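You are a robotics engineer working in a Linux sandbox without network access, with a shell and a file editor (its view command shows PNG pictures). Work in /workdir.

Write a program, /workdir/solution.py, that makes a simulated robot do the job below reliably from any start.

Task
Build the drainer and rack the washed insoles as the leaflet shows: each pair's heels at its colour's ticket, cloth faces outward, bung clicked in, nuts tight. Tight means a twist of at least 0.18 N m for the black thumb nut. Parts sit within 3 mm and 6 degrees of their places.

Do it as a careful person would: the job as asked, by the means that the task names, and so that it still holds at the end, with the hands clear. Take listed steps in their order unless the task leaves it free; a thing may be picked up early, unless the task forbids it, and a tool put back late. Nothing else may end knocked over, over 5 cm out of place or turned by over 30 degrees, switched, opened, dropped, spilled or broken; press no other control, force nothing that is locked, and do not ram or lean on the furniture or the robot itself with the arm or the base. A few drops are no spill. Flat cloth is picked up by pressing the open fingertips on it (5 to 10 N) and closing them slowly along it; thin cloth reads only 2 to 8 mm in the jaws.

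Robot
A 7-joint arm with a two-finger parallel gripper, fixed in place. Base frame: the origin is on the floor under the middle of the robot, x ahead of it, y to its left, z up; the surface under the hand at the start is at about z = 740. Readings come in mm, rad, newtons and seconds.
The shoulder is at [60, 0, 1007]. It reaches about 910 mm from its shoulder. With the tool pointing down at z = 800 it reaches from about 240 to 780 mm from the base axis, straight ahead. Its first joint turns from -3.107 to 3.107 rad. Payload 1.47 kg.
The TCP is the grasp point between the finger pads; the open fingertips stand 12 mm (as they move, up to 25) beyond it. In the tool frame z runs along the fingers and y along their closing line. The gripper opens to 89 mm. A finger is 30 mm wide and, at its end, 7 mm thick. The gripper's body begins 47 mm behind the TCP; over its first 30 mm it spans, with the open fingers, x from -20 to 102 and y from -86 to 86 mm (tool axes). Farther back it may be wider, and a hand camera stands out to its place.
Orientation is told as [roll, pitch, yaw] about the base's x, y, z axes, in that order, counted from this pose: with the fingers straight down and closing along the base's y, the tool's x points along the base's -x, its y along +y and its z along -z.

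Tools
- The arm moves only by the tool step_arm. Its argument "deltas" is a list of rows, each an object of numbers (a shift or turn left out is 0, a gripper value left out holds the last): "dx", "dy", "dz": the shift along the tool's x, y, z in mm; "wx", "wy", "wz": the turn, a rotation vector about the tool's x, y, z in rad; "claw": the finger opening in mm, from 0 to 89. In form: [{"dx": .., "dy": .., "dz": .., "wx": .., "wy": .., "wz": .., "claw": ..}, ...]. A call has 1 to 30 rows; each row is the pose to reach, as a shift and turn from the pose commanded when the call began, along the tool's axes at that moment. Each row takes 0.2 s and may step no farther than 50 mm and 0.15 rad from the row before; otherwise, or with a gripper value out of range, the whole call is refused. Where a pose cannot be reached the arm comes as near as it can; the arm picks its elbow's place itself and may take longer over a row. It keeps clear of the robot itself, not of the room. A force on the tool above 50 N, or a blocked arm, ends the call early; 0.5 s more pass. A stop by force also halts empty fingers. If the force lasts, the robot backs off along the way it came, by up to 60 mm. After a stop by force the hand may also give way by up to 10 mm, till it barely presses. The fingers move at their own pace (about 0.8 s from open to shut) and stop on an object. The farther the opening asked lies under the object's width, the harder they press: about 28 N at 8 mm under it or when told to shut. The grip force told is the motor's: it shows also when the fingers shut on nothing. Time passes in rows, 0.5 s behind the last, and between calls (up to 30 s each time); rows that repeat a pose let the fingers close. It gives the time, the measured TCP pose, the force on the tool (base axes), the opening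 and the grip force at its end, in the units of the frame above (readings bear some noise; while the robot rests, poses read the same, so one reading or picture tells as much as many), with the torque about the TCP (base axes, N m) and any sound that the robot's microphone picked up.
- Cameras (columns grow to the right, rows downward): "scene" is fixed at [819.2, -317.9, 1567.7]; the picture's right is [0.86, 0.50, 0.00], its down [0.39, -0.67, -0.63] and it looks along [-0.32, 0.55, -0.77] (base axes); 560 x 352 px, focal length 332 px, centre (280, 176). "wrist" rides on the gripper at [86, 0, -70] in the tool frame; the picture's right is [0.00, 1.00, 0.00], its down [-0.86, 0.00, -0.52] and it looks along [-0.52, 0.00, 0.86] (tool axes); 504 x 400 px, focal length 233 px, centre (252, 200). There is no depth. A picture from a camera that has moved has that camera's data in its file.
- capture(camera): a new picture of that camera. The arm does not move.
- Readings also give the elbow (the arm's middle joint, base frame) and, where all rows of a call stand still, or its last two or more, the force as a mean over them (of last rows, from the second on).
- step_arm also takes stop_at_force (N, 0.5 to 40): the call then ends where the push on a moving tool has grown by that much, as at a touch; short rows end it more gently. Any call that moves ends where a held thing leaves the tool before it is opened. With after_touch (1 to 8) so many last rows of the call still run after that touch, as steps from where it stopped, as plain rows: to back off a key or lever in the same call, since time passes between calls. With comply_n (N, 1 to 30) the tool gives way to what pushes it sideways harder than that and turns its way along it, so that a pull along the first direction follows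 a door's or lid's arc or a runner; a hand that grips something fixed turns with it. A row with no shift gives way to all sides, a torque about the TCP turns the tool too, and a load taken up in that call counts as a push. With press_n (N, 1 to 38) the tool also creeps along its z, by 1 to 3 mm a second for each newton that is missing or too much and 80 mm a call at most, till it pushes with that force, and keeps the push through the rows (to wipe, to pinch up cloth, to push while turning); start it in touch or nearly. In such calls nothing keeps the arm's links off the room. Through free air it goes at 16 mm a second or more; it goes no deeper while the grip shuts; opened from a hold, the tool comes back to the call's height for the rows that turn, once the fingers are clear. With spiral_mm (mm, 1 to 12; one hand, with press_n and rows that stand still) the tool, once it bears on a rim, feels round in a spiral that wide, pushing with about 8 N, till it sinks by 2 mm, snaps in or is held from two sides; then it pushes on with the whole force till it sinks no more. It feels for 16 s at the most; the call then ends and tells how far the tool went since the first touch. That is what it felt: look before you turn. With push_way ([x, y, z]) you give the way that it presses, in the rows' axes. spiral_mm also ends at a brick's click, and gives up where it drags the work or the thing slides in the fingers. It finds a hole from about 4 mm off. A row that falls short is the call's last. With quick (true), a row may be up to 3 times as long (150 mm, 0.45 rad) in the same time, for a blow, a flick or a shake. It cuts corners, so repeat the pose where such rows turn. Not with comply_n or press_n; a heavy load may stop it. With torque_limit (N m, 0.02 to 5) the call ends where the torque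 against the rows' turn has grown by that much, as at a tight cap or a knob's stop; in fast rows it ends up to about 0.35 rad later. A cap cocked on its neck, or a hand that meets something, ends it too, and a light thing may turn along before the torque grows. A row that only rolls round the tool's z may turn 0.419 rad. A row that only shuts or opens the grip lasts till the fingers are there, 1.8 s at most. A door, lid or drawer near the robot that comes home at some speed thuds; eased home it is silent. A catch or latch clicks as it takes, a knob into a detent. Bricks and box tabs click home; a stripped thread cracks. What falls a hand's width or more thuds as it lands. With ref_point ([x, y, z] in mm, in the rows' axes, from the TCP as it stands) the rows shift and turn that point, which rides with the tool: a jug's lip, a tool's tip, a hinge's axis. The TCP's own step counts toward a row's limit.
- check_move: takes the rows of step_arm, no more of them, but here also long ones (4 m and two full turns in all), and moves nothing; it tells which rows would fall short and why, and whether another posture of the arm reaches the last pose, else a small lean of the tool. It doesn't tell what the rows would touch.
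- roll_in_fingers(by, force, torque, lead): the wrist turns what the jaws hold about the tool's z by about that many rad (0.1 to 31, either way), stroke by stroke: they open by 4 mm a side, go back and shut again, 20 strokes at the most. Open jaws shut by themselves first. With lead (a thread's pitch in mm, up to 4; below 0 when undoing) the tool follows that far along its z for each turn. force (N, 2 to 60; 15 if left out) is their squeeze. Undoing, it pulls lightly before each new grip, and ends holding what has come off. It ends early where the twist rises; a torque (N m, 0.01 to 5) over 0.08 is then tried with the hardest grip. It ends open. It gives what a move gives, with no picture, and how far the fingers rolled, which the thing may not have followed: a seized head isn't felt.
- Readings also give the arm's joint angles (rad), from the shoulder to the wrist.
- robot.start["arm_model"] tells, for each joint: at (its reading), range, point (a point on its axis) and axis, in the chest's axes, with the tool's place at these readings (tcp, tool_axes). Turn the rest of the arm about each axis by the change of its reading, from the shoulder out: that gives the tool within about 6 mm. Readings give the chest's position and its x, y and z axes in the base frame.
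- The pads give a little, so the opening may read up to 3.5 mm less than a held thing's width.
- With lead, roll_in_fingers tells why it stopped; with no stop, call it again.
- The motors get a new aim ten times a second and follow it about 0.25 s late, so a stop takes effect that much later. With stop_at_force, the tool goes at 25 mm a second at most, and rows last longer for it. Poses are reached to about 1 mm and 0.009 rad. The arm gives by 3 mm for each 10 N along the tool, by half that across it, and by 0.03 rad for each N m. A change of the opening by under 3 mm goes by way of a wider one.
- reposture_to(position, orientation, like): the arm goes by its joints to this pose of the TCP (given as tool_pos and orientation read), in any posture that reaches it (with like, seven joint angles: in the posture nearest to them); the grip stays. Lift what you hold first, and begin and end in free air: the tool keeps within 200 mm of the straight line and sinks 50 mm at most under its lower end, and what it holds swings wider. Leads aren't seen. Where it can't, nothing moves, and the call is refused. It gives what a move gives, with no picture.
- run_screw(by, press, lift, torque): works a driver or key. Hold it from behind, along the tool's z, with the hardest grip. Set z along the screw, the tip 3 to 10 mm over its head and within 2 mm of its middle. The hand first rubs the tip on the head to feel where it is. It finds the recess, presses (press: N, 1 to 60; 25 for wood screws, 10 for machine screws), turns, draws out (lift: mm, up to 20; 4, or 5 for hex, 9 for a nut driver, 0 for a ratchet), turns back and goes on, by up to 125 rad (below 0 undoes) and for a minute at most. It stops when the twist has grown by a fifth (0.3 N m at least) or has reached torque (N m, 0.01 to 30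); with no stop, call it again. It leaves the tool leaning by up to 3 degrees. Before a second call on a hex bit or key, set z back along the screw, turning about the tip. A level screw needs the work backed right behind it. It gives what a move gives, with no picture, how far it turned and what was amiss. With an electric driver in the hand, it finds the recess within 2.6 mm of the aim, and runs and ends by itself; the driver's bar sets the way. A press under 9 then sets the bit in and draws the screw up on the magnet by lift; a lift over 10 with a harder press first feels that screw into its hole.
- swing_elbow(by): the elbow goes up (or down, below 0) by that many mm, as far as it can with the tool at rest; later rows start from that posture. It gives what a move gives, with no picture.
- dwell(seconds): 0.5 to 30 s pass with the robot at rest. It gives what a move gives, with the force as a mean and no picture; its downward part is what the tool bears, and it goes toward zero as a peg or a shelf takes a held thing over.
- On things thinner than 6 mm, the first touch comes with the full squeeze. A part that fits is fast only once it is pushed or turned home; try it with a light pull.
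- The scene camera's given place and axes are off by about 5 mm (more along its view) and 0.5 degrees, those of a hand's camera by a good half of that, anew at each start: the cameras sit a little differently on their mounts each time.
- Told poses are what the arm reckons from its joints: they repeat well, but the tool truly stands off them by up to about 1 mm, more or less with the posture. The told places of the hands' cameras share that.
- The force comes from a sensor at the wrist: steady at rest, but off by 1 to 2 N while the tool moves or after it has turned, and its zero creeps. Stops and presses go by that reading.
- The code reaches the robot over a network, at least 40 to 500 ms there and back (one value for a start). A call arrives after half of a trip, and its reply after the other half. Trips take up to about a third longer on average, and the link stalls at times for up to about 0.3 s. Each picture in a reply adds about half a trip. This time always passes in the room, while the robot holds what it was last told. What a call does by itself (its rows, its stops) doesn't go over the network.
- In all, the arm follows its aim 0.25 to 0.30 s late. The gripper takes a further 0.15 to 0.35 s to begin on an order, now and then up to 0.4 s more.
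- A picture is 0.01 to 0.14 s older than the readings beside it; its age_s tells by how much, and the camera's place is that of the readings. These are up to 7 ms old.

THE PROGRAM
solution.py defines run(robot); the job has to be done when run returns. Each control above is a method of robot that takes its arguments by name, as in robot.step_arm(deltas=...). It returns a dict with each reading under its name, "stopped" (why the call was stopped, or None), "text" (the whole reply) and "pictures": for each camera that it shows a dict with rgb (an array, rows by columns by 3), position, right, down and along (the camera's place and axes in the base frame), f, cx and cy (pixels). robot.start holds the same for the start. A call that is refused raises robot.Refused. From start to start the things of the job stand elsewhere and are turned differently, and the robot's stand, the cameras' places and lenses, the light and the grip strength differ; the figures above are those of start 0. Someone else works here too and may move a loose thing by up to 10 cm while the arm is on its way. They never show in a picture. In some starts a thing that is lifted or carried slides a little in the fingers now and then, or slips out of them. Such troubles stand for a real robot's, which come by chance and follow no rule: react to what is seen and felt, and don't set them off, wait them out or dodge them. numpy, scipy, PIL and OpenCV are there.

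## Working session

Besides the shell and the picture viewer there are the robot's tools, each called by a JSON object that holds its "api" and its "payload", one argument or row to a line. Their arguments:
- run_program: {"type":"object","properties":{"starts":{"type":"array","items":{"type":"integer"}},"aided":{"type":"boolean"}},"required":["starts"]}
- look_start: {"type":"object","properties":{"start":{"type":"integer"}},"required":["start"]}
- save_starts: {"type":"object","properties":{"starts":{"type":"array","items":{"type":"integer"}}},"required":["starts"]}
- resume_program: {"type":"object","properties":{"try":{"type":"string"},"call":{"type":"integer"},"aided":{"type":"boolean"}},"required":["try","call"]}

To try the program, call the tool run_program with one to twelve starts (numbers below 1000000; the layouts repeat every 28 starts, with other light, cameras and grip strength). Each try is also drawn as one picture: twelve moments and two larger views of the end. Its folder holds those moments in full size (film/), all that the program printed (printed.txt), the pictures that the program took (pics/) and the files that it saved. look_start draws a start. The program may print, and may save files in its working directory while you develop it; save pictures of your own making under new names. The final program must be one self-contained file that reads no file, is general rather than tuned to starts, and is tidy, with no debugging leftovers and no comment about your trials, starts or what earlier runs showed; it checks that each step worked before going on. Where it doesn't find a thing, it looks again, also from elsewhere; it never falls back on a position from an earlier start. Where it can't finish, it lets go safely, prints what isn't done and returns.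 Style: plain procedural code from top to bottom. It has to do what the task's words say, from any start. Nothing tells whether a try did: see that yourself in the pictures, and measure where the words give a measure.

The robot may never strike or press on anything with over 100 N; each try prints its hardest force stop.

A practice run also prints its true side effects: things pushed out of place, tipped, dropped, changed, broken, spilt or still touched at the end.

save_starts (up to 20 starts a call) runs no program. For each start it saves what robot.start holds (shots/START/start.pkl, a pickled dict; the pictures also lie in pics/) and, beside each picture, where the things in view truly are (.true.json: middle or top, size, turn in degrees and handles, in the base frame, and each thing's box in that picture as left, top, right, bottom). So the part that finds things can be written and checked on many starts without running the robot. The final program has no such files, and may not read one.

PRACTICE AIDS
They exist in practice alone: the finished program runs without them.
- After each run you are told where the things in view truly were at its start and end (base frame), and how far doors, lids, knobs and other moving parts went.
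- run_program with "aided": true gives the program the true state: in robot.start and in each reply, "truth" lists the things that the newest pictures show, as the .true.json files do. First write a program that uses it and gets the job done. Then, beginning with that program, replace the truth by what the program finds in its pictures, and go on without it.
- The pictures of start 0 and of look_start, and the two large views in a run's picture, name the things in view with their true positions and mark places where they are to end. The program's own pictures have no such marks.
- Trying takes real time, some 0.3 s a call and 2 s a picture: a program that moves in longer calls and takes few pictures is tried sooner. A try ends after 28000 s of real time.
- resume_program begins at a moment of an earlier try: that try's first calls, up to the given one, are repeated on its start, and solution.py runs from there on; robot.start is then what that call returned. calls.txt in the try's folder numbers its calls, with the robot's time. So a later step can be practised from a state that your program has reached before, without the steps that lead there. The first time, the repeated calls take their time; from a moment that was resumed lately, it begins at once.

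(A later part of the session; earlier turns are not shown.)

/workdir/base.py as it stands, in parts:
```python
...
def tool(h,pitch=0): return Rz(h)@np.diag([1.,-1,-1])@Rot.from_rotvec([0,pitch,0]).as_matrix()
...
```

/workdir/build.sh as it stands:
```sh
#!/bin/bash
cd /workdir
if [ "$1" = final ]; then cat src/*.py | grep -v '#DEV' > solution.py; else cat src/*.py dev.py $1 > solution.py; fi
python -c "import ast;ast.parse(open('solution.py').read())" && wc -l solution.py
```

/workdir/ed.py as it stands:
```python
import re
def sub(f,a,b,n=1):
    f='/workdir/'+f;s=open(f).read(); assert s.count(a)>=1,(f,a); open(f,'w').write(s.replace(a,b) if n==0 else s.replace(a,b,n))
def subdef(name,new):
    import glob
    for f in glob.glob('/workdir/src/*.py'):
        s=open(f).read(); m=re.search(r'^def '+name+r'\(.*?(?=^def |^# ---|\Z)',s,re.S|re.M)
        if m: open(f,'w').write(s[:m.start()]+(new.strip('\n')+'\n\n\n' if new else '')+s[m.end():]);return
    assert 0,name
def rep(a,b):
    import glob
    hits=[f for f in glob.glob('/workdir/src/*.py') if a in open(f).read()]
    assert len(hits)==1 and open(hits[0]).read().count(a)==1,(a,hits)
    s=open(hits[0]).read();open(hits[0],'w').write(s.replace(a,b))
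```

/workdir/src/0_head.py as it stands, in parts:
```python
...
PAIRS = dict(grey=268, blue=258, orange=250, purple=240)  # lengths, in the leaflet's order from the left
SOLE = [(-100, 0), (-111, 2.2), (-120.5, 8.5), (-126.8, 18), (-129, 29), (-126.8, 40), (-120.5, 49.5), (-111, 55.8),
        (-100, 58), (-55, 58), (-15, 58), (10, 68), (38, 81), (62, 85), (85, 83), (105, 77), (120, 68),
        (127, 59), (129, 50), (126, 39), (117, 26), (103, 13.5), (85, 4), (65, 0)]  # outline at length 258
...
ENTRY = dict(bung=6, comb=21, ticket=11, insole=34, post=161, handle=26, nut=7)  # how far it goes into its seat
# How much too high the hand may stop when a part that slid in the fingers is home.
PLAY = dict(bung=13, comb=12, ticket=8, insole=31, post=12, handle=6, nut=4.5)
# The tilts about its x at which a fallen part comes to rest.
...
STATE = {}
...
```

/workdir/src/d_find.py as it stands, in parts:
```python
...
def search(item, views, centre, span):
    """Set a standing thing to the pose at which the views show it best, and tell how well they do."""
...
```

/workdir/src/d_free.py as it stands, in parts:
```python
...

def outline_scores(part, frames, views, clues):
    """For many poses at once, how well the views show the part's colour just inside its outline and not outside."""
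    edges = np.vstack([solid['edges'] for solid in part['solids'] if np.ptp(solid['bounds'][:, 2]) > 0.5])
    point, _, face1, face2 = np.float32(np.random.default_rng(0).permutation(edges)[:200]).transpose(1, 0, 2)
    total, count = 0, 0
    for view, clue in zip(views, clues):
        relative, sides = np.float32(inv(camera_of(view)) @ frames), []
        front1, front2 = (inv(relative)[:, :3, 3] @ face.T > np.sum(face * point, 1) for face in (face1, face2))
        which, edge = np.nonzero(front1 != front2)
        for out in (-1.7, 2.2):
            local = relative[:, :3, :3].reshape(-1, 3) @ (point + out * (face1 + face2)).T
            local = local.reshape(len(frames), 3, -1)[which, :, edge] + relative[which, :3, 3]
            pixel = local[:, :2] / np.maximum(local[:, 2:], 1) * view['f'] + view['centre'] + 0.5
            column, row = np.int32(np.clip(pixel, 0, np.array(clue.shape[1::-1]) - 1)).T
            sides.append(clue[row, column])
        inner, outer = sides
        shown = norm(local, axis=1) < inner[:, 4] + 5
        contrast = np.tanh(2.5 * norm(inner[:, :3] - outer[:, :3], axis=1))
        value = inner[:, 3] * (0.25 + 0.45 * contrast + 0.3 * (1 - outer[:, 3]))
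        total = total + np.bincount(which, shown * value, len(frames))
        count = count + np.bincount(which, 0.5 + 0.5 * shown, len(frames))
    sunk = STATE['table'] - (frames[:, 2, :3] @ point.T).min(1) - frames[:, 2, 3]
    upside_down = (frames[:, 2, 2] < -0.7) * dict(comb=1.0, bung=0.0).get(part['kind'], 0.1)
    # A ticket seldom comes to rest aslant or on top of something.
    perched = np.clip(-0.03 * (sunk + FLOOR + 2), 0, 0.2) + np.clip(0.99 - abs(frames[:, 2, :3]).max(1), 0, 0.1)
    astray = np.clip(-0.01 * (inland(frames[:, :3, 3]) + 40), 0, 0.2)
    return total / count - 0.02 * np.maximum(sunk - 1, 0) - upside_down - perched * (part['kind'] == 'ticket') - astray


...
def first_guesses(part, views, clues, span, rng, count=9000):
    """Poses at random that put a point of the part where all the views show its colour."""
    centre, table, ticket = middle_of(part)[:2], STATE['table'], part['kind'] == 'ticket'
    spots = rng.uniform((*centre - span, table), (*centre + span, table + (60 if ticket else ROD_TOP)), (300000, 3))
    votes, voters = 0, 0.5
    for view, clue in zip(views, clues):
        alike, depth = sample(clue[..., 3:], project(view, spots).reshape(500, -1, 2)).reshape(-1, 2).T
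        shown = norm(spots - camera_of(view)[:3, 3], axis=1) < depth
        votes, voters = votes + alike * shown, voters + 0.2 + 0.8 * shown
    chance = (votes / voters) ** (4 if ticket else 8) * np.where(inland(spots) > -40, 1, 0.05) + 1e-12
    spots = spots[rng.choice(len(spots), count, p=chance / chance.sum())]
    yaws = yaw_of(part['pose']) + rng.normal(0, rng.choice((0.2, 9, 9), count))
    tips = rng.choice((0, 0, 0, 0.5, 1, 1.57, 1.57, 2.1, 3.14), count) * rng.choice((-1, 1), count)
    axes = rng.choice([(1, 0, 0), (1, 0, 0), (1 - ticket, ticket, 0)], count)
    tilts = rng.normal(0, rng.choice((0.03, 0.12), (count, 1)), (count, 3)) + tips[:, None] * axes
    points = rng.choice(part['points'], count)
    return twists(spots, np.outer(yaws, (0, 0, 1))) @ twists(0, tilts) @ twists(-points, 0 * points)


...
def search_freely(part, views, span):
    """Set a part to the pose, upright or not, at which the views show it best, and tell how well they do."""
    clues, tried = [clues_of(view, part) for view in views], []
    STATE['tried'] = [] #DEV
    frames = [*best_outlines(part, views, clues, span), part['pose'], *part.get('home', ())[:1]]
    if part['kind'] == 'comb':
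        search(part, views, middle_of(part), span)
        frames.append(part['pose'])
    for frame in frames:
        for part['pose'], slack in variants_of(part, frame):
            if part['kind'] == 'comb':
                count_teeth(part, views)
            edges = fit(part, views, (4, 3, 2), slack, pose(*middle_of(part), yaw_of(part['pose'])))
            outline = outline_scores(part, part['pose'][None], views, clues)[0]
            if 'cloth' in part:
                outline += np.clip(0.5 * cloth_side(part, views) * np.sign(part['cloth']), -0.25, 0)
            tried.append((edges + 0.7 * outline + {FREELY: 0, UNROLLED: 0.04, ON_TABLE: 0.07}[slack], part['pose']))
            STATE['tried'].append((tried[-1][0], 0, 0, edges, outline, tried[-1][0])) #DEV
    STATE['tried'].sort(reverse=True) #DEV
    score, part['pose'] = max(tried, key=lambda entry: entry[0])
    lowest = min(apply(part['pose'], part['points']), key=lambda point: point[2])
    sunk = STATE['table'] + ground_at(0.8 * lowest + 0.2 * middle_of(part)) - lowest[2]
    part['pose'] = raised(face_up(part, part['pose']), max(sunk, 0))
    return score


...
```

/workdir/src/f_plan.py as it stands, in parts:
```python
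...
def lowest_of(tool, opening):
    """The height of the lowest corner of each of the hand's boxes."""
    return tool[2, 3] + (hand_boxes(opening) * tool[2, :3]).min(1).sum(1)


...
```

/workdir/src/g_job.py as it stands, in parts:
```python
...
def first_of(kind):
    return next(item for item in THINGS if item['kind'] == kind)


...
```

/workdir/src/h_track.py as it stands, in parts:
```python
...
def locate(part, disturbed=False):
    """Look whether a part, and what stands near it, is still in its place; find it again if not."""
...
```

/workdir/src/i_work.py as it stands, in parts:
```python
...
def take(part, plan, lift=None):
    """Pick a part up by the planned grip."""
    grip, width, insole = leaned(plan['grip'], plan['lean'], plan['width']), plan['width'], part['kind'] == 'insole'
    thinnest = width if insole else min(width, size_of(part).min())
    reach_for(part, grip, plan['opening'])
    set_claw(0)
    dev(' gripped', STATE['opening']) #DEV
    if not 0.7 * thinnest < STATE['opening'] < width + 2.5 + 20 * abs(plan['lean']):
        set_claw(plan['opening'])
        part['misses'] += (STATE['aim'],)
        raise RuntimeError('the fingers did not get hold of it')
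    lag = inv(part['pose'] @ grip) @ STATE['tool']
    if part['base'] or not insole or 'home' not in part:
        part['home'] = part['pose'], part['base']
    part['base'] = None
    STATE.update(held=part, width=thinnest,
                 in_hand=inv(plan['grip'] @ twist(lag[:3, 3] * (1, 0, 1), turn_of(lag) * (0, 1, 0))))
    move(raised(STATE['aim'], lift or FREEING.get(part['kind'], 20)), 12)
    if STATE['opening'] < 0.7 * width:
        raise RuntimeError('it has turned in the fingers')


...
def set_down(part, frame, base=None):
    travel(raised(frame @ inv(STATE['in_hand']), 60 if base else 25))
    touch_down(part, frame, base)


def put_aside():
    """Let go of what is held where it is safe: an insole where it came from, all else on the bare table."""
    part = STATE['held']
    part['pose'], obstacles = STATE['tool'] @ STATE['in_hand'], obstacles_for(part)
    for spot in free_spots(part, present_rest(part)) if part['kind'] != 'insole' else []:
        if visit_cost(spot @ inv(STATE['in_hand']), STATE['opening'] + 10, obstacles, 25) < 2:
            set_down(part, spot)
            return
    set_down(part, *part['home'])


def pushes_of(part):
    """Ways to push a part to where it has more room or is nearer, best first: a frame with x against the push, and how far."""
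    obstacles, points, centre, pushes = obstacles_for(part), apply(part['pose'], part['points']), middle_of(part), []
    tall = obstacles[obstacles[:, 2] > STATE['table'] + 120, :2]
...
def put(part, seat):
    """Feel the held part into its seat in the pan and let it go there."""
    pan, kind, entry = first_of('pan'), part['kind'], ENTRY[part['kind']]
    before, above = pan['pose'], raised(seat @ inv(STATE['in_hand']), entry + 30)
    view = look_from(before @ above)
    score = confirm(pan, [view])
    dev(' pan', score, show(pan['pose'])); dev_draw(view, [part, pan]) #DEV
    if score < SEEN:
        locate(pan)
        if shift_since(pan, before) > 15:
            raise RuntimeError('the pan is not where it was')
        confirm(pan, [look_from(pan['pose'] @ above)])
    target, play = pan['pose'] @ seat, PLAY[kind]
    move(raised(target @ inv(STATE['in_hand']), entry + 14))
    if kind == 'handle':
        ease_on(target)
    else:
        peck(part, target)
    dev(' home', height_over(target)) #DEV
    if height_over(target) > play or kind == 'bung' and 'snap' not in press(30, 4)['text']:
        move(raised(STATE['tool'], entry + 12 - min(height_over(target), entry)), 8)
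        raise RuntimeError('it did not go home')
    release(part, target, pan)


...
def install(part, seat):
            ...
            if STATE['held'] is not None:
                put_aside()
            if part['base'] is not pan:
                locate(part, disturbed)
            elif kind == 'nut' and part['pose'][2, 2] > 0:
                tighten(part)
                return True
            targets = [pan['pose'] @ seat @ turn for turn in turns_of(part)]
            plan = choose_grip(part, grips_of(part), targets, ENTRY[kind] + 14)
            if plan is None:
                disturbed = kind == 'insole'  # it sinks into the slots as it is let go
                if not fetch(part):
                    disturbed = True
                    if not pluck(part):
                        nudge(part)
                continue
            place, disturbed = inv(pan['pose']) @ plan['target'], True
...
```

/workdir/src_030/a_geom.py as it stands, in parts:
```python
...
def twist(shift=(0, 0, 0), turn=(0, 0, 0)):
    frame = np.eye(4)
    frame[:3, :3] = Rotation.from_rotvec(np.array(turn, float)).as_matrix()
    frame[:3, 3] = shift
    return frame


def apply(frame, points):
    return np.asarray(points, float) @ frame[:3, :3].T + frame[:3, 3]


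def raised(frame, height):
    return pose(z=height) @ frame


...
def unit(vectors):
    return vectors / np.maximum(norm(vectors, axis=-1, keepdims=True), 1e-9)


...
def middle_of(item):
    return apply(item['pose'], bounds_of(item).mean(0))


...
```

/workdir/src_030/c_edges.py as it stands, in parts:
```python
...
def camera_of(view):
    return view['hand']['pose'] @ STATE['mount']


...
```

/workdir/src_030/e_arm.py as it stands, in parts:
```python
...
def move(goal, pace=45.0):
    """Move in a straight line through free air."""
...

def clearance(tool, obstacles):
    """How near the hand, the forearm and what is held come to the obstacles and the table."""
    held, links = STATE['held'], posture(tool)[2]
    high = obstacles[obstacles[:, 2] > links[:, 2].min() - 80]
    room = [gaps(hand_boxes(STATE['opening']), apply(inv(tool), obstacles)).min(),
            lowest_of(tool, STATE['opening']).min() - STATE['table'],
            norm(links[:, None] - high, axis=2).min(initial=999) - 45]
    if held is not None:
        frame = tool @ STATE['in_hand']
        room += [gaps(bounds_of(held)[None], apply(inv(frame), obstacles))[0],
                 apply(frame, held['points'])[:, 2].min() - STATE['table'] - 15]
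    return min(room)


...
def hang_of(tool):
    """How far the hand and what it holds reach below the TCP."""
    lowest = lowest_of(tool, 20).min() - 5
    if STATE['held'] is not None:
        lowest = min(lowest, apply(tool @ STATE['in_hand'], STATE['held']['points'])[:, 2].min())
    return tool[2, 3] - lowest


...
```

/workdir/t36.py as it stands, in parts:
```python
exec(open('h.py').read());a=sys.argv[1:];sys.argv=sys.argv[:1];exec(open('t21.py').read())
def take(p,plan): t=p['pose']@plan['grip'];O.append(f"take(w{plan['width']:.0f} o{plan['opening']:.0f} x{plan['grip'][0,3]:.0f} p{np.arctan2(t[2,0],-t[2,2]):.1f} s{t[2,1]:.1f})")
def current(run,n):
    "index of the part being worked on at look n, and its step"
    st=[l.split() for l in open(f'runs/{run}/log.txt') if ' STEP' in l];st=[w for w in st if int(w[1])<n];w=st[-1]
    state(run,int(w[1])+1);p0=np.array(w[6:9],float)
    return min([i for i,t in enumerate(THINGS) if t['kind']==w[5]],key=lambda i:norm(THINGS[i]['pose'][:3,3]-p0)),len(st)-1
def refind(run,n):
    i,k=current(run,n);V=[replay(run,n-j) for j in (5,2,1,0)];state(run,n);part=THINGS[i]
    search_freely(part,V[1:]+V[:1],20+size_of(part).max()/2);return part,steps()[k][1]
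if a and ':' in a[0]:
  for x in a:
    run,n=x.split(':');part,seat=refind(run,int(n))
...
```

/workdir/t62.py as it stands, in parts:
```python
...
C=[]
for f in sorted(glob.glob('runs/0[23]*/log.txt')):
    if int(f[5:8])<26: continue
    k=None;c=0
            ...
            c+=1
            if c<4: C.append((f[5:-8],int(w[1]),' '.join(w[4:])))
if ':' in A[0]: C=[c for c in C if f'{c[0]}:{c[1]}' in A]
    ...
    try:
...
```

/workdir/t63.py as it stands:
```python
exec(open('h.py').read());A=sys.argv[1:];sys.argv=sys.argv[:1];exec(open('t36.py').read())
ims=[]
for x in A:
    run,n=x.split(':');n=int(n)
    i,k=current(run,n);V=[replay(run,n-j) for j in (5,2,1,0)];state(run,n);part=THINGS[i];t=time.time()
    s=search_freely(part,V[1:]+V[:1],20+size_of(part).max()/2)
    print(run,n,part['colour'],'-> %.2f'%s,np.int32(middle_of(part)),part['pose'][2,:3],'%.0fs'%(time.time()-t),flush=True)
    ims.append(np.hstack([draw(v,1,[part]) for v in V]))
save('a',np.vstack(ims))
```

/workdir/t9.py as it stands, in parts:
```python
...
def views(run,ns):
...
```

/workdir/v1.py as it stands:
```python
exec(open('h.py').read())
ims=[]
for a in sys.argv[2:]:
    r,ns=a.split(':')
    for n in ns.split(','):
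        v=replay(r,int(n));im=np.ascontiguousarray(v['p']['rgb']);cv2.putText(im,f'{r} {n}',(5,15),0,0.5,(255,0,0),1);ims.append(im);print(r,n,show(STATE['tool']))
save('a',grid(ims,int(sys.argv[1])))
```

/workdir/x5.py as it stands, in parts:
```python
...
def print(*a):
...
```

View /workdir/v/a.png

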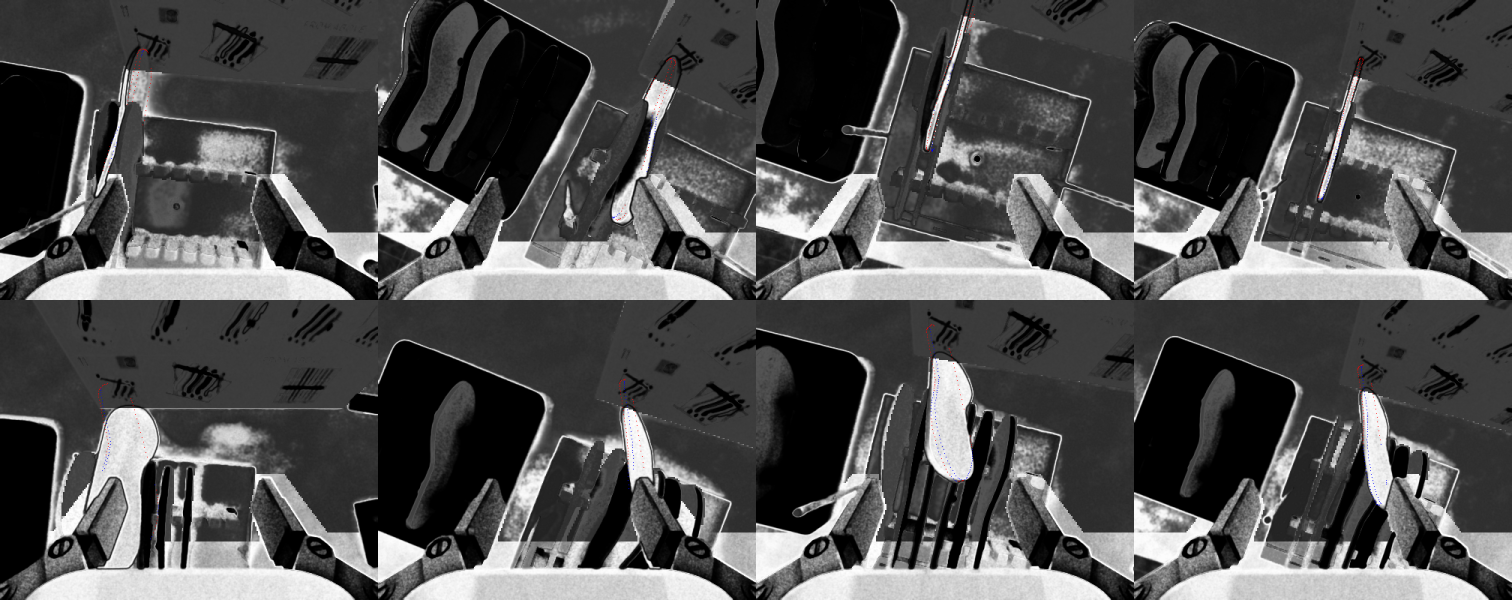

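```bash
cd /workdir && cat > e.py <<'EOF'
from ed import *
rep('''def outline_scores(part, frames, views, clues):''','''def clues_at(view, clue, local):
    """The clues at points given in the camera's frame."""
    pixel = local[..., :2] / np.maximum(local[..., 2:], 1) * view['f'] + view['centre'] + 0.5
    pixel = np.int32(np.clip(pixel, 0, np.array(clue.shape[1::-1]) - 1))
    return clue[pixel[..., 1], pixel[..., 0]]


def face_scores(insole, frames, views, clues):
    """For many poses at once, how much of an insole's colour its face covers in the views."""
    spots = np.vstack([(np.array(SOLE[::2]) - (0, 35)) * (0.95 * part, part) + (0, 35) for part in (0.85, 0.6, 0.3)])
    spots, total = np.float32(np.insert(spots, 1, 0, 1) * PAIRS[insole['colour']] / 258), 0
    for view, clue in zip(views, clues):
        relative = np.float32(inv(camera_of(view)) @ frames)
        local = spots @ relative[:, :3, :3].transpose(0, 2, 1) + relative[:, None, :3, 3]
        seen = clues_at(view, clue, local)
        facing = abs(np.sum(relative[:, :3, 1] * unit(relative[:, :3, 3]), 1))
        total = total + (facing + 0.15) * np.mean((norm(local, axis=2) < seen[..., 4] + 5) * (seen[..., 3] - 0.4), 1)
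    return total / len(views)


def outline_scores(part, frames, views, clues):''')
rep("""            pixel = local[:, :2] / np.maximum(local[:, 2:], 1) * view['f'] + view['centre'] + 0.5
            column, row = np.int32(np.clip(pixel, 0, np.array(clue.shape[1::-1]) - 1)).T
            sides.append(clue[row, column])
""","""            sides.append(clues_at(view, clue, local))
""")
rep("""    return total / count - 0.02 * np.maximum(sunk - 1, 0) - upside_down""","""    score = total / count + (0.6 * face_scores(part, frames, views, clues) if part['kind'] == 'insole' else 0)
    return score - 0.02 * np.maximum(sunk - 1, 0) - upside_down""")
rep("rng.choice((0.03, 0.12), (count, 1))","rng.choice((0.03, 0.3 if part['kind'] == 'insole' else 0.12), (count, 1))")
rep("""    if part['kind'] == 'comb':
        search(part, views, middle_of(part), span)
        frames.append(part['pose'])
""","""    if part['kind'] == 'comb':
        search(part, views, middle_of(part), span)
        frames.append(part['pose'])
    elif part['kind'] == 'insole':
        frames += [frame @ twist((0, 0, 72), (0, np.pi, 0)) for frame in frames[:4]]
""")
EOF
python e.py; export OMP_NUM_THREADS=1; sed -i 's/<26: continue/<22: continue/; s/if c<4: C/if c<2: C/' t62.py;  (timeout 550 python t62.py 0 > a.txt 2>&1 &) ; timeout 550 python t62.py 1 > b.txt 2>&1; sleep 8; cat a.txt b.txt | sort | cut -c1-200;  python t63.py 030_start153:48 030_start153:104
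```

```text
024_start131 51 grey (0.14 0.27 0.33) [626.45 -49.82 768.37] [ 0.09 0.88 -0.47] -> 0.49 [469 -71 795] [-0.06  0.22  0.97] cloth 0.15 12s
024_start131 77 grey (0.17 0.27 0.40) [577.68 -6.98 822.3 ] [-0.29 0. 0.96] -> 0.76 [546 134 807] [0.03 0.   1.  ] cloth 0.21 11s
024_start132 48 grey (0.23 0.25 0.44) [377.69 447.4 792.77] [-0.01 0. 1. ] -> 0.56 [237 548 797] [ 0.01 -0.41  0.91] cloth 0.30 12s
024_start132 71 grey (0.63 0.51 0.98) [187.51 615.85 821.03] [ 0.16 -0.99 -0.05] -> 1.13 [187 616 820] [ 0.15 -0.99 -0.04] cloth 0.13 11s
024_start133 49 grey (0.18 0.23 0.34) [492.58 44.11 766.56] [0.03 0.96 0.28] -> 1.14 [465 127 773] [-0.07 -0.99  0.09] cloth 0.30 11s
024_start133 81 grey (0.54 0.41 0.87) [517.41 -22.86 825.66] [ 0.14 -0. 0.99] -> 1.17 [465 126 774] [-0.08 -0.98  0.18] cloth -0.30 12s
024_start133 99 blue (0.24 0.25 0.41) [ 468.31 -198.31 784.95] [ 0.01 -0.22 0.98] -> 0.67 [461  31 835] [-0.03 -0.95  0.31] cloth 0.38 12s
024_start134 43 grey (0.44 0.32 0.66) [550.43 288.13 773.18] [-0.03 0.97 -0.26] -> 1.16 [549 288 772] [-0.02  0.96 -0.26] cloth 0.27 11s
024_start134 66 grey (0.10 0.27 0.29) [550.55 120.21 775.57] [-0.18 0.98 -0.04] -> 1.01 [502 254 777] [-0.08  0.98 -0.18] cloth 0.36 11s
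024_start135 52 grey (0.18 0.35 0.46) [398.44 299.19 809.2 ] [-0.24 -0. 0.97] -> 1.08 [361 467 767] [-0.05  0.87 -0.49] cloth 0.36 10s
024_start135 78 grey (0.67 0.43 0.97) [271.2 514.49 822.12] [-0.05 0.21 0.98] -> 1.01 [361 468 767] [-0.04  0.86 -0.5 ] cloth -0.42 11s
024_start135 90 blue (0.37 0.65 0.82) [327.45 422.98 810.96] [-0.01 0.73 0.68] -> 0.85 [327 422 810] [-0.01  0.73  0.68] cloth 0.60 11s
024_start136 36 grey (0.11 0.24 0.32) [419.66 493.67 796.31] [ 0. -0. 1.] -> 1.17 [442 562 771] [-0.16  0.94 -0.3 ] cloth 0.35 12s
024_start136 77 grey (0.29 0.33 0.52) [383.6 568.76 776.27] [0.07 0.95 0.31] -> 0.92 [454 568 767] [-0.13  0.96 -0.27] cloth -0.32 12s
025_start131 120 orange (0.20 0.33 0.47) [776.26 -11.82 782.56] [-0. 0. 1.] -> 0.60 [541 -91 823] [-0.05  0.76 -0.64] cloth 0.09 11s
025_start131 52 grey (0.75 0.45 1.06) [563.5 195.05 821.66] [0.01 0.29 0.96] -> 1.14 [563 195 821] [0.01 0.29 0.96] cloth 0.04 11s
025_start131 64 grey (0.68 0.46 1.04) [543.53 149.15 784.41] [-0. 0. 1.] -> 1.12 [543 149 784] [-0.  0.  1.] cloth 0.62 11s
025_start131 76 blue (0.69 0.60 1.11) [506.73 114.9 758.07] [0.02 0.95 0.31] -> 1.19 [506 114 758] [0.02 0.95 0.31] cloth 0.80 11s
025_start131 84 blue (0.72 0.48 1.05) [544.56 277.59 820.48] [-0.05 0.19 0.98] -> 1.06 [544 277 820] [-0.05  0.19  0.98] cloth 1.35 11s
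025_start131 96 orange (0.22 0.32 0.44) [766.65 -53.97 787.29] [-0.02 -0.17 0.99] -> 0.45 [663 -66 783] [-0.04 -0.19  0.98] cloth 0.32 11s
025_start132 105 grey (0.37 0.37 0.63) [181.85 624.91 820.95] [0.09 0.34 0.93] -> 0.66 [182 624 825] [0.04 0.31 0.95] cloth 0.61 11s
025_start132 52 grey (0.63 0.50 0.97) [357.66 514.69 785.32] [-0.31 0.95 -0.06] -> 1.23 [357 514 785] [-0.31  0.95 -0.06] cloth 0.24 11s
025_start133 114 blue (0.64 0.67 1.11) [463.86 115.08 756.62] [-0.04 0.96 0.26] -> 1.19 [463 115 756] [-0.04  0.96  0.26] cloth 0.80 11s
025_start133 129 blue (0.51 0.55 0.90) [412.24 9.66 799.48] [-0. 1. 0.03] -> 1.09 [412   9 799] [-0.    1.    0.03] cloth 0.09 11s
025_start133 149 orange (0.54 0.61 0.97) [504.05 209.62 805.11] [0.01 0.35 0.94] -> 1.03 [504 209 805] [0.01 0.35 0.94] cloth 0.66 10s
025_start133 66 grey (0.49 0.53 0.86) [415.27 73.09 793.13] [0.06 0.99 0.09] -> 1.12 [415  73 793] [0.06 0.99 0.09] cloth 0.40 11s
025_start133 86 grey (0.58 0.57 0.98) [448.95 121.56 754.77] [0.01 0.97 0.24] -> 1.17 [448 121 754] [0.01 0.97 0.24] cloth 0.34 10s
025_start134 109 blue (0.73 0.55 1.11) [518.79 319.79 788.11] [-0.03 -0.44 0.9 ] -> 1.13 [518 319 788] [-0.03 -0.44  0.9 ] cloth 0.73 11s
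025_start134 59 grey (0.65 0.55 1.03) [538.09 342.69 819.49] [-0.04 -0.35 0.94] -> 1.05 [538 342 819] [-0.04 -0.35  0.94] cloth 0.30 11s
025_start134 71 grey (0.59 0.48 0.96) [500.91 295.87 784.56] [-0.01 0. 1. ] -> 1.07 [500 295 784] [-0.01 -0.    1.  ] cloth 0.58 11s
025_start134 83 blue (0.67 0.63 1.12) [500.8 269.56 758.68] [-0.02 0.94 0.35] -> 1.22 [500 269 758] [-0.02  0.94  0.35] cloth 0.71 11s
025_start136 59 grey (0.66 0.51 1.02) [442.15 563.24 772.25] [-0.18 0.95 -0.25] -> 1.22 [442 563 772] [-0.18  0.95 -0.25] cloth 0.32 11s
025_start136 79 grey (0.54 0.55 0.92) [433.68 556.91 769.67] [-0.07 0.87 -0.48] -> 1.04 [433 556 769] [-0.07  0.87 -0.48] cloth 0.23 11s
025_start137 117 blue (0.13 0.42 0.47) [521.81 673.1 786.23] [ 0. -0. 1.] -> 0.51 [411 610 788] [-0.   -0.41  0.91] cloth 0.30 12s
025_start137 135 blue (0.72 0.58 1.13) [216.56 675.68 819.66] [-0.05 0.23 0.97] -> 1.14 [216 675 819] [-0.05  0.23  0.97] cloth 1.46 11s
025_start137 147 orange (0.87 0.49 1.25) [218.6 631.5 789.2] [-0. -0. 1.] -> 1.26 [218 631 789] [-0. -0.  1.] cloth 1.20 12s
025_start137 159 orange (0.31 0.35 0.56) [295.45 571.4 801.76] [-0.01 -0.27 0.96] -> 0.60 [288 572 812] [-0.13 -0.12  0.98] cloth 1.05 12s
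025_start137 52 grey (0.26 0.35 0.51) [525.92 671.42 787.34] [-0.04 0.1 0.99] -> 0.79 [303 524 818] [-0.   -0.09  1.  ] cloth 0.25 11s
025_start137 70 grey (0.22 0.39 0.53) [508.33 685.26 790.15] [-0.01 -0. 1. ] -> 1.11 [293 571 815] [-0.21 -0.27  0.94] cloth 0.48 12s
026_start141 62 blue (0.72 0.51 1.12) [530.01 217.08 790.86] [ 0. -0. 1.] -> 1.13 [529 217 790] [0. 0. 1.] cloth 0.79 11s
026_start143 93 purple (0.63 0.57 1.07) [474.34 256.47 808.34] [-0.15 0. 0.99] -> 1.10 [474 256 808] [-0.15 -0.    0.99] cloth 0.78 12s
028_start18 67 grey (0.76 0.55 1.18) [150.8 564.34 792.81] [-0. 0. 1.] -> 1.20 [150 564 792] [-0. -0.  1.] cloth 0.83 12s
030_start153 104 purple (0.24 0.33 0.47) [609. 93.36 844.65] [0.44 0.65 0.62] -> 0.83 [632  94 819] [-0.59  0.64 -0.5 ] cloth 0.55 13s
030_start153 48 blue (0.39 0.36 0.68) [566.07 143.51 834.96] [0.21 0. 0.98] -> 0.90 [619 143 816] [-0.42  0.    0.91] cloth 0.53 12s
030_start159 48 blue (0.62 0.59 1.03) [535.14 -30.24 799.17] [-0. 1. -0.01] -> 1.13 [535 -30 799] [-0.    1.   -0.01] cloth 0.84 11s
030_start163 91 purple (0.62 0.56 1.05) [143.64 579.65 788.42] [-0. 0. 1.] -> 1.09 [143 579 788] [-0. -0.  1.] cloth 0.46 12s
037_start271 82 orange (0.83 0.60 1.29) [496.88 303.78 789.94] [-0. -0. 1.] -> 1.34 [496 303 789] [-0.  0.  1.] cloth 0.38 11s
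037_start291 81 blue (0.33 0.48 0.67) [517.81 127.58 780.6 ] [-0.09 -0.64 0.76] -> 1.04 [522 117 766] [ 0.12  0.64 -0.76] cloth 0.77 10s
037_start294 77 grey (0.79 0.24 1.00) [494.72 486.82 792.42] [-0. 0. 1.] -> 0.98 [494 486 792] [-0.  0.  1.] cloth 0.67 12s
037_start318 72 blue (0.60 0.43 0.90) [380.69 439.58 841.5 ] [ 0.18 0.98 -0.06] -> 0.92 [380 439 841] [ 0.18  0.98 -0.06] cloth 0.34 12s
25
25
030_start153 48 blue -> 0.90 [619 143 816] [-0.42  0.    0.91] 12s
030_start153 104 purple -> 0.83 [632  94 819] [-0.59  0.64 -0.5 ] 12s
```

```bash
cd /workdir && for r in 030_start159 017_start11 017_start12 026_start142; do grep -v "plan [5i]" runs/$r/log.txt | grep -B9 -A9 "home \(43.99\|40.31\|39.51\|30.62\)" | cut -c1-110 | grep -v "settle\|stopped in"; echo; done
```

```text
 294  56  503  seen 0.77 [ 0. -0.17 0. ]
 297  56  508  gripped 5.50
 298  56  510   carry 22 [220 227 225 235] [181 198 198 198 278 238 198]
 301  57  522  pan 0.75 508.7 -52.6 740.1 -88.43
 304  57  525  felt 39.79 0.40 0
 305  57  526  home 43.99
 306  57  527  TROUBLE it did not go home
 306  57  527   carry 25 [219 227 225 235] [161 218 278 199 199 199 198]
 310  57  544  set down -0.01
 317  58  553  plan 0.21 ([45. 0. 83.67] 0.00 0)
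 322  59  560  seen 0.77 [ 0. -0.36 -0. ]

 581  82  767  felt 16.01 -2.96 1.22
 585  82  773  felt 15.56 2.96 -1.22
 586  82  775  home 40.31
 587  82  776  TROUBLE it did not go home
 592  83  781  pan 0.83 536.7 -80.3 740.3 176.22
 596  83  786  felt 24.08 0.00 0.00
--
 714  83  940  felt 18.04 -2.96 1.22
 719  83  946  felt 17.89 2.96 -1.22
 720  83  948  home 39.51
 721  83  949  TROUBLE it did not go home
 732  84  966  plan 0.11 ([45. 0. 81.35] 0.00 0)
 737  85  972  seen 0.78 [-0. 0.51 0. ] 1
 740  85  977  gripped 5.50
 746  86  986  pan 0.83 536.7 -80.2 740.3 176.22

 513  72  861  felt 18.97 -2.96 -1.22
 517  72  867  felt 18.77 -2.96 1.22
 521  72  874  felt 18.87 2.96 -1.22
 522  72  876  home 39.51
 523  72  877  TROUBLE it did not go home
 528  73  884  pan 0.76 456.8 40.5 739.9 -87.90
 532  73  891  felt 18.77 0.00 0.00

 624  89  930  seen 0.56 [-0. 0.88 0. ]
 627  89  935  gripped 5.60
 628  89  937   carry 30 [191 189 200 173 205] [156 124 124 179 194 194 183]
 631  90  950  pan 0.52 263.3 413.4 740.0 -45.20
 634  90  956  felt 30.62 0.40 0
 634  90  956  home 30.62
 644  92  967  placed 0.75 [-8.19 -0.08]
 644  92  967  plan 0.54 ([75. 0. 79.06] 0.00 0)
 649  93  974  seen 0.54 [-0. 0.48 -0. ]
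 652  93  979  gripped 5.60
 653  93  982   carry 3 [194] [191 165]
 656  94  984  pan 0.72 262.8 413.3 740.0 -45.11
```

```bash
cd /workdir && cat > e.py <<'EOF'
from ed import *
rep("# How much too high the hand may stop","HOVER = dict(bung=20, comb=35, ticket=25, insole=80, post=175, handle=40, nut=21)  # how far over it the feeling begins\n# How much too high the hand may stop")
rep("insole=31, post=12","insole=75, post=12")
rep("""    pan, kind, entry = first_of('pan'), part['kind'], ENTRY[part['kind']]
    before, above = pan['pose'], raised(seat @ inv(STATE['in_hand']), entry + 30)""","""    pan, kind, entry = first_of('pan'), part['kind'], ENTRY[part['kind']]
    before, above = pan['pose'], raised(seat @ inv(STATE['in_hand']), HOVER[kind] + 16)""")
rep("    move(raised(target @ inv(STATE['in_hand']), entry + 14))","    move(raised(target @ inv(STATE['in_hand']), HOVER[kind]))")
rep("targets, ENTRY[kind] + 14)","targets, HOVER[kind])")
rep("""    if held is not None:
        frame = tool @ STATE['in_hand']
        room +=""","""    for frame in hanging(tool):
        room +=""")
rep('''def clearance(tool, obstacles):''','''def hanging(tool):
    """The poses in which the held part may hang from the tool; an insole can sag about the pads."""
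    sags = () if STATE['held'] is None else (-0.2, 0.2) if STATE['held']['kind'] == 'insole' else [0]
    return [tool @ twist(turn=(0, sag, 0)) @ STATE['in_hand'] for sag in sags]


def clearance(tool, obstacles):''')
rep("""    lowest = lowest_of(tool, 20).min() - 5
    if STATE['held'] is not None:
        lowest = min(lowest, apply(tool @ STATE['in_hand'], STATE['held']['points'])[:, 2].min())
    return tool[2, 3] - lowest
""","""    lows = [apply(frame, STATE['held']['points'])[:, 2].min() for frame in hanging(tool)]
    return tool[2, 3] - min([lowest_of(tool, 20).min() - 5] + lows)
""")
rep("""            set_down(part, spot)
            return
    set_down(part, *part['home'])
""","""            set_down(part, spot)
            return
    frame, base, stood = part['home']
    if base:
        locate(base)
        frame = base['pose'] @ inv(stood) @ frame
    set_down(part, frame, base)
""")
rep("part['home'] = part['pose'], part['base']","part['home'] = part['pose'], part['base'], (part['base'] or part)['pose']")
rep("60 if base else 25))","80 if base else 25))")
EOF
python e.py; ./build.sh; ./K 037_start271 'post|handle' 700;  ./K 037_start220 'bung' 700; ./K 037_start202 '' 250 | grep -v "^[0-9]* [a-z]* [a-z]*; g [0-9.]*; home [-0-9.]*; placed [0-9.]*$" 
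```

```text
2016 solution.py
557 black post; g 17; home 2.40; placed 0.79
584 black post; g 17; !it slipped out of the fingers; #114 1.39; g 17; home 0.30; placed 0.81
659 teal handle; g 0.00; !no hold; #125 1.16; g 25; home 1.88; placed 0.60
1010 again post
1010 again post
1010 again handle
75 red bung; #26 1.40; !not where it was; #33 1.43; g 15; home 8.10

75 red bung; #26 1.46; g 15; home 6.70
119 white comb; F1.00; g 14; sd 0.60; g 14; home 0.30; placed 0.46
760 black nut; g 26; home 0.61
906 black nut; g 26; home 0.81
```

```bash
cd /workdir && awk '/STEP teal handle/{c++} c>=1' runs/037_start271/log.txt | grep -v "plan [5i]" | cut -c1-160 | head -16;  awk '/STEP red bung/{c++} c>=1' runs/037_start220/log.txt | grep -v "plan [5i]" | cut -c1-160 | head -12; python v1.py 3 037_start271:118,119,120 037_start220:26,27,33; grep -h "END cpu" runs/037*/log.txt | awk '{printf "%s ",$6}'
```

```text
 659 117 1252 STEP teal handle 592.0 -349.4 739.9 4.94
 662 118 1256  weak leaflet 0.21
 662 118 1256  weak block 0.00
 662 118 1256  weak nut 0.00
 662 118 1256  plan 0.83 ([ 0. 0. 27.14] 0.00 0)
 667 119 1265  seen 0.67 [-0.14 -0.16 0.02]
 669 119 1269   settle [0.02 0.31 0.05]
 670 119 1270  gripped 0.00
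 671 119 1272  TROUBLE the fingers did not get hold of it
 682 122 1288  trace [ 591.86 -349.55] (0.66 0.51 1.09) [ 553.01 -257.28 745.94]
 696 125 1312  close (0.72 0.56 1.16) [ 553.26 -256.9 746.02] [0. 0. 1.]
 696 125 1312  weak leaflet 0.30
 696 125 1312  plan 0.68 ([ 0. 0. 27.14] 0.00 0)
 702 126 1329  seen 0.65 [-0.25 -0.03 -0.06]
 704 126 1332   settle [-0.12 -0.34 0.04]
 705 126 1334  gripped 25.90
  75  20  124 STEP red bung 798.2 16.9 740.2 172.40
  84  23  134  trace [798.22 16.94] (0.83 0.70 1.39) [798.93 17.34 750.21]
  97  26  165  close (0.82 0.72 1.40) [798.98 17.14 750.21] [0. 0. 1.]
  97  26  165  plan 0.48 ([ 0.98 0.57 37.84] 0.14 0)
 102  27  191  seen 0.00 [0. 0. 0.]
 102  27  191  TROUBLE it is not where it was
 113  30  207  trace [798.98 17.14] (0.86 0.60 1.35) [741.83 -42.14 750.21]
 126  33  230  close (0.85 0.74 1.43) [741.82 -42.35 750.21] [-0. 0. 1.]
 126  33  230  plan 0.02 ([ 0. 0. 36.] 0.00 0)
 131  34  253  seen 0.64 [-0.21 -0.16 0. ]
 133  34  256   settle [ 0. -0.36 -0.29]
 134  34  258  gripped 15.60
037_start271 118 559.8 -328.3 984.8 -33.5
037_start271 119 642.2 -344.6 843.3 4.9
037_start271 120 559.6 -328.3 985.1 -33.4
037_start220 26 690.8 15.5 984.9 1.4
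037_start220 27 797.4 16.9 817.2 7.9
037_start220 33 633.2 -35.5 985.7 -3.6
201.44 176.88 192.08 206.02 172.58 185.67 171.07 223.88 266.18 215.59 161.83 243.81 
```

View /workdir/v/a.png

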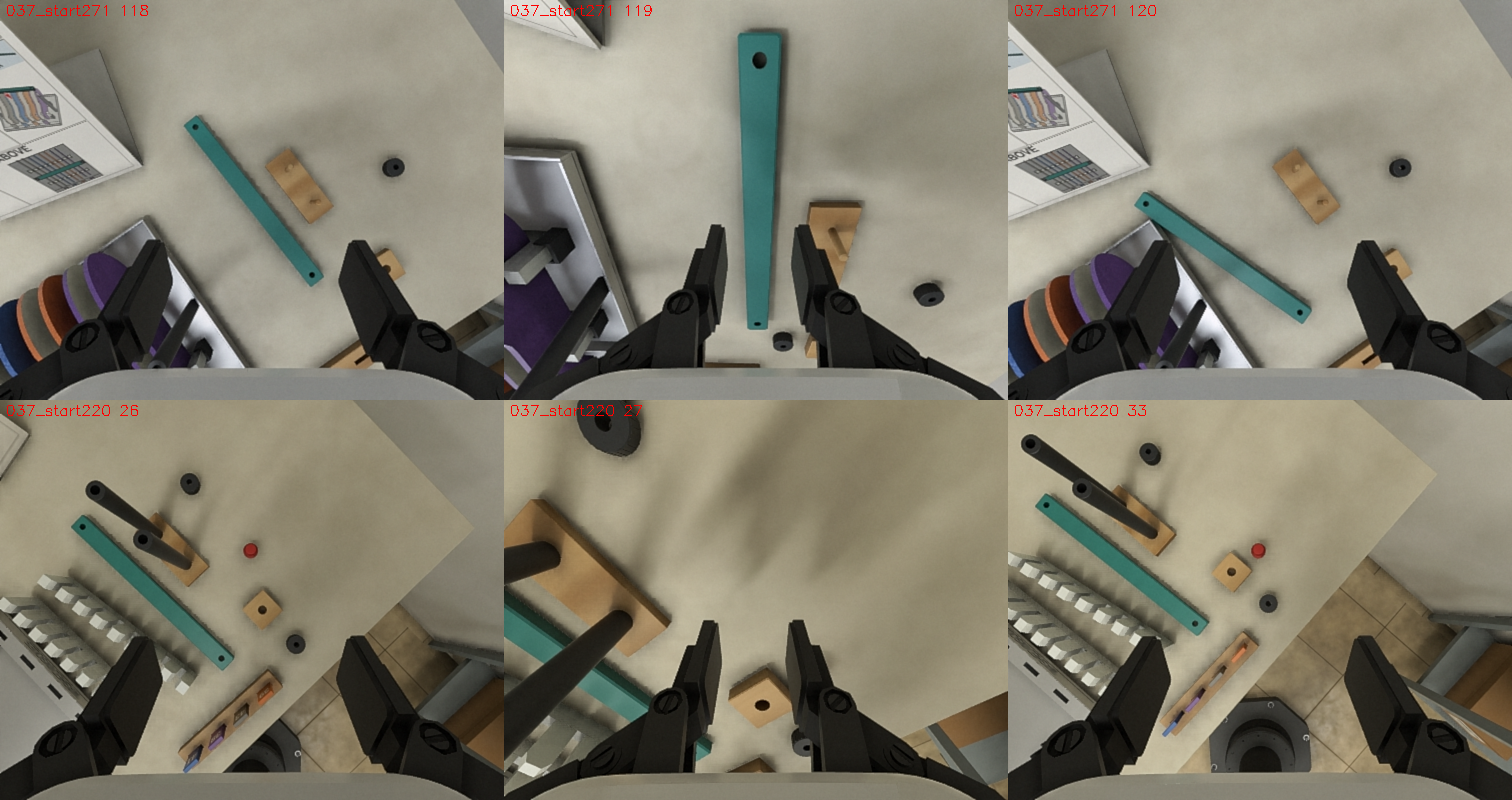

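```bash
cd /workdir && ./build.sh final && cat > lint.py <<'EOF'
import ast,re
s=open('solution.py').read();t=ast.parse(s)
names=[n.id for n in ast.walk(t) if isinstance(n,ast.Name) and isinstance(n.ctx,ast.Load)]
for n in t.body:
    if isinstance(n,ast.FunctionDef):
        if n.name not in names and n.name!='run': print('unused def',n.name)
        st={x.id for x in ast.walk(n) if isinstance(x,ast.Name) and isinstance(x.ctx,ast.Store)}|{a.arg for a in n.args.args}
        ld={x.id for x in ast.walk(n) if isinstance(x,ast.Name) and isinstance(x.ctx,ast.Load)}
        if st-ld-{'_'}: print('unused',n.name,st-ld-{'_'})
    if isinstance(n,ast.Assign):
        for x in ast.walk(n):
            if isinstance(x,ast.Name) and isinstance(x.ctx,ast.Store) and x.id not in names: print('unused const',x.id)
    if isinstance(n,(ast.Import,ast.ImportFrom)):
        for a in n.names:
            if (a.asname or a.name) not in names: print('unused import',a.name)
L=s.split('\n');print('long',[(i+1,len(l)) for i,l in enumerate(L) if len(l)>120])
print('dev' , [l for l in L if re.search(r'\bdev|show\(',l)], 'triple blank',s.count('\n\n\n\n'))
EOF
python lint.py; ./build.sh; sed -n 1,60p src/a_geom.py; cat src/c_edges.py
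```

```text
1942 solution.py
unused survey {'tickets', 'score'}
unused slot_spots {'insole'}
long [(238, 122), (274, 121), (450, 123), (476, 121), (559, 123), (613, 121), (619, 122), (631, 123), (709, 135), (979, 121), (1151, 122), (1155, 127), (1156, 125), (1173, 121), (1229, 123), (1265, 121), (1580, 127), (1593, 123), (1605, 122), (1644, 125), (1704, 124)]
dev [] triple blank 0
2016 solution.py
# ---------------------------------------------------------------- poses and shapes

def pose(x=0.0, y=0.0, z=0.0, yaw=0.0):
    c, s = np.cos(yaw), np.sin(yaw)
    return np.array([[c, -s, 0, x], [s, c, 0, y], [0, 0, 1, z], [0, 0, 0, 1.0]])


def twist(shift=(0, 0, 0), turn=(0, 0, 0)):
    frame = np.eye(4)
    frame[:3, :3] = Rotation.from_rotvec(np.array(turn, float)).as_matrix()
    frame[:3, 3] = shift
    return frame


def apply(frame, points):
    return np.asarray(points, float) @ frame[:3, :3].T + frame[:3, 3]


def raised(frame, height):
    return pose(z=height) @ frame


def turn_of(frame):
    return Rotation.from_matrix(frame[:3, :3]).as_rotvec()


def yaw_of(frame):
    return np.arctan2(frame[1, 0], frame[0, 0])


def unit(vectors):
    return vectors / np.maximum(norm(vectors, axis=-1, keepdims=True), 1e-9)


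def rectangle(x0, x1, y0, y1):
    return [(x0, y0), (x1, y0), (x1, y1), (x0, y1)]


def circle(radius, x=0.0, y=0.0, corners=20):
    angles = np.arange(corners) * 2 * np.pi / corners
    return np.c_[x + radius * np.cos(angles), y + radius * np.sin(angles)]


def prism(outline, low, high, colour, axis=2, caps=None):
    """An outline drawn out along z (axis 2) or y (axis 1), with points along all its edges."""
    outline = np.array(outline, float)
    ahead = np.roll(outline, -1, 0)
    if np.sum(outline[:, 0] * ahead[:, 1] - outline[:, 1] * ahead[:, 0]) < 0:
        outline = outline[::-1]
    sides = np.roll(outline, -1, 0) - outline
    normals = unit(np.c_[sides[:, 1], -sides[:, 0], np.zeros(len(sides))])
    rows = []
    for i, (corner, side) in enumerate(zip(outline, sides)):
        count = int(norm(side) ** 0.7 / 1.9) + 1
        for part in (np.arange(count) + 0.5) / count:
            rows.append([(*(corner + part * side), high), (*unit(side), 0), normals[i], (0, 0, 1)])
            if high - low > 0.5:
                rows.append([(*(corner + part * side), low), (*unit(side), 0), normals[i], (0, 0, -1)])
        count = int((high - low) ** 0.7 / 1.9 + 0.5)
        for part in (np.arange(count) + 0.5) / max(count, 1):
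# ---------------------------------------------------------------- fitting shapes to pictures

def view_of(picture, tool, opening):
    """A picture of the wrist camera, with the hand that hides a part of it."""
    solids = [prism(rectangle(-40, 40, -60, 60), -150, -45, 'black')]
    for side in (-1, 1):
        inner, tip = side * (opening / 2 - 1), fingertip(opening)
        solids += [prism(rectangle(-17, 17, inner, inner + side * 19), -30, tip + 2, 'black'),
                   prism(rectangle(-21, 21, inner, inner + side * 50), -80, tip - 42, 'black')]
    return dict(hand=thing('hand', solids, tool), f=picture['f'], centre=np.array([picture['cx'], picture['cy']]) - 0.5,
                soft=cv2.GaussianBlur(balanced(picture['rgb']), (0, 0), 0.6))


def balanced(pixels):
    """Colours with the camera's cast taken out; glare stays white."""
    return np.float32(np.minimum(pixels * STATE['gain'], 255 * STATE['gain'].min()))


def fingertip(opening):
    """How far the fingertips stand beyond the TCP."""
    return float(np.interp(opening, (20, 40, 60, 89), (25.5, 24.3, 21, 12.5)))


def camera_of(view):
    return view['hand']['pose'] @ STATE['mount']


def project(view, points):
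    local = apply(inv(camera_of(view)), points)
    return local[..., :2] / np.maximum(local[..., 2:], 1.0) * view['f'] + view['centre']


def rays_of(view, pixels):
    flat = (np.asarray(pixels, float) - view['centre']) / view['f']
    return unit(np.c_[flat, np.ones(len(flat))]) @ camera_of(view)[:3, :3].T


def sample(image, pixels, how=cv2.INTER_LINEAR):
    pixels = np.float32(pixels)
    return cv2.remap(image, pixels[..., 0], pixels[..., 1], how, borderMode=cv2.BORDER_REPLICATE)


def inside(view, pixels):
    """Whether pixels lie in the picture, above the rows where the wrist may show."""
    return np.all((pixels > 4) & (pixels < np.array(view['soft'].shape[1::-1]) - (5, 35)), -1)


def seen_edges(view, item):
    """The edge points of a thing that a view should show: place, picture normal and change of colour."""
    frame, eye = item['pose'], camera_of(view)[:3, 3]
    point, tangent, face1, face2 = item['edges'].transpose(1, 0, 2)
    to_eye = apply(inv(frame), eye) - point
    front1, front2 = np.sum(face1 * to_eye, 1) > 0, np.sum(face2 * to_eye, 1) > 0
    pixel = project(view, apply(frame, point))
    keep = inside(view, pixel) & ((front1 != front2) | (front1 & (np.sum(face1 * face2, 1) < 0.87)))
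    point, tangent, pixel, distance = point[keep], tangent[keep], pixel[keep], norm(to_eye[keep], axis=1)
    along = unit(project(view, apply(frame, point + tangent)) - pixel)
    normal = np.c_[-along[:, 1], along[:, 0]]
    scene = [item] + others_than(item) + [view['hand']]
    depth, colour, owner = cast(scene, eye, rays_of(view, np.vstack([pixel + 0.8 * normal, pixel - 0.8 * normal])))
    depth, colour, owner = depth.reshape(2, -1), colour.reshape(2, -1, 3), owner.reshape(2, -1)
    direct = cast(scene, eye, rays_of(view, pixel))[0]
    change = colour[0] - colour[1]
    keep = (direct > distance - 1.0) & (norm(change, axis=1) > 6) & (owner == 0).any(0)
    keep &= ~((owner > 0) & (depth < distance - 4)).any(0)
    keep &= (owner != len(scene) - 1).all(0) | (norm(change, axis=1) > 60)
    return point[keep], normal[keep], change[keep]


def edge_strength(view, pixel, normal, change, steps):
    """How much the picture looks like the expected edge at the given steps along each normal."""
    places = pixel[:, None] + steps[:, None] * normal[:, None]
    ahead = sample(view['soft'], places + 0.7 * normal[:, None], cv2.INTER_CUBIC)
    behind = sample(view['soft'], places - 0.7 * normal[:, None], cv2.INTER_CUBIC)
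    known = norm(change, axis=1) > 105
    strength = np.where(known[:, None], np.sum((ahead - behind) * unit(change)[:, None], 2),
                        norm(ahead - behind, axis=2))
    return np.maximum(strength, 0) / (50 + (ahead + behind).mean((1, 2))[:, None] / 2)


def match_edges(view, frame, edges, reach):
    """For each edge point the step along its normal to the edge in the picture, and the trust in it."""
    point, normal, change = edges
    steps = np.arange(-reach - 0.5, reach + 0.6, 0.5)
    strength = edge_strength(view, project(view, apply(frame, point)), normal, change, steps)
    left, middle, right = strength[:, :-2], strength[:, 1:-1], strength[:, 2:]
    peaks = np.where((middle >= left) & (middle > right), middle, 0)
    best = np.argmax(peaks ** 0.7 * np.exp(-(steps[1:-1] / reach) ** 2), 1)
    left, middle, right, peak = (a[np.arange(len(best)), best] for a in (left, middle, right, peaks))
    step = steps[best + 1] + 0.25 * np.clip((right - left) / np.maximum(2 * middle - left - right, 1e-6), -1, 1)
    return step, peak ** 2 / (peak ** 2 + 0.1 ** 2)


def edge_rows(view, frame, point, normal):
    """How each edge point moves along its normal with a twist of the thing and of the camera."""
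    relative = inv(camera_of(view)) @ frame
    local = apply(relative, point)
    slope = np.c_[normal, -np.sum(normal * local[:, :2], 1) / local[:, 2]] * view['f'] / local[:, 2:]
    own = slope @ relative[:3, :3]
    return np.c_[own, np.cross(point, own)], -np.c_[slope, np.cross(local, slope)]


def fit(item, views, reaches, slack=ON_TABLE, axes=None, mount_slack=(1e-6,) * 6):
    """Move a thing within its slack (and the camera on its mount) till its edges lie on those in the views."""
    axes = pose(*item['pose'][:3, 3]) if axes is None else axes
    local, mount = inv(axes) @ item['pose'], STATE['mount']
    if item['kind'] in ROUND:
        slack = np.r_[slack[:3], np.where(abs(local[:3, 2]) > 0.99, 1e-5, slack[3:])]
    stiffness, moved = 0.5 / np.r_[slack, mount_slack] ** 2, np.zeros(12)
    for reach in reaches:
        edges = [seen_edges(view, item) for view in views]
        for _ in range(2):
            matrix, vector = np.diag(stiffness), -stiffness * moved
            for view, (point, normal, change) in zip(views, edges):
                if len(point):
                    step, trust = match_edges(view, item['pose'], (point, normal, change), reach)
                    weight = trust / (1 + (3 * step / reach) ** 2) * np.where(norm(change, axis=1) > 105, 1, 0.25)
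                    rows = np.hstack(edge_rows(view, item['pose'] @ inv(local), apply(local, point), normal))
                    matrix, vector = matrix + rows.T @ (rows * weight[:, None]), vector + rows.T @ (weight * step)
            moved += np.linalg.solve(matrix, vector)
            set_pose(item, axes @ twist(moved[:3], moved[3:6]) @ local)
            STATE['mount'] = mount @ twist(moved[6:9], moved[9:])
    return agreement(item, views)


def agreement(item, views):
    """The share of a thing's expected edges that the views do show."""
    found, count = 0.0, 2
    for view in views:
        edges = seen_edges(view, item)
        if len(edges[0]):
            step, trust = match_edges(view, item['pose'], edges, 3)
            weight = np.clip(norm(edges[2], axis=1) / 105, 0.3, 1)
            found, count = found + np.sum(weight * trust * np.exp(-step ** 2)), count + weight.sum()
    return found / count
```

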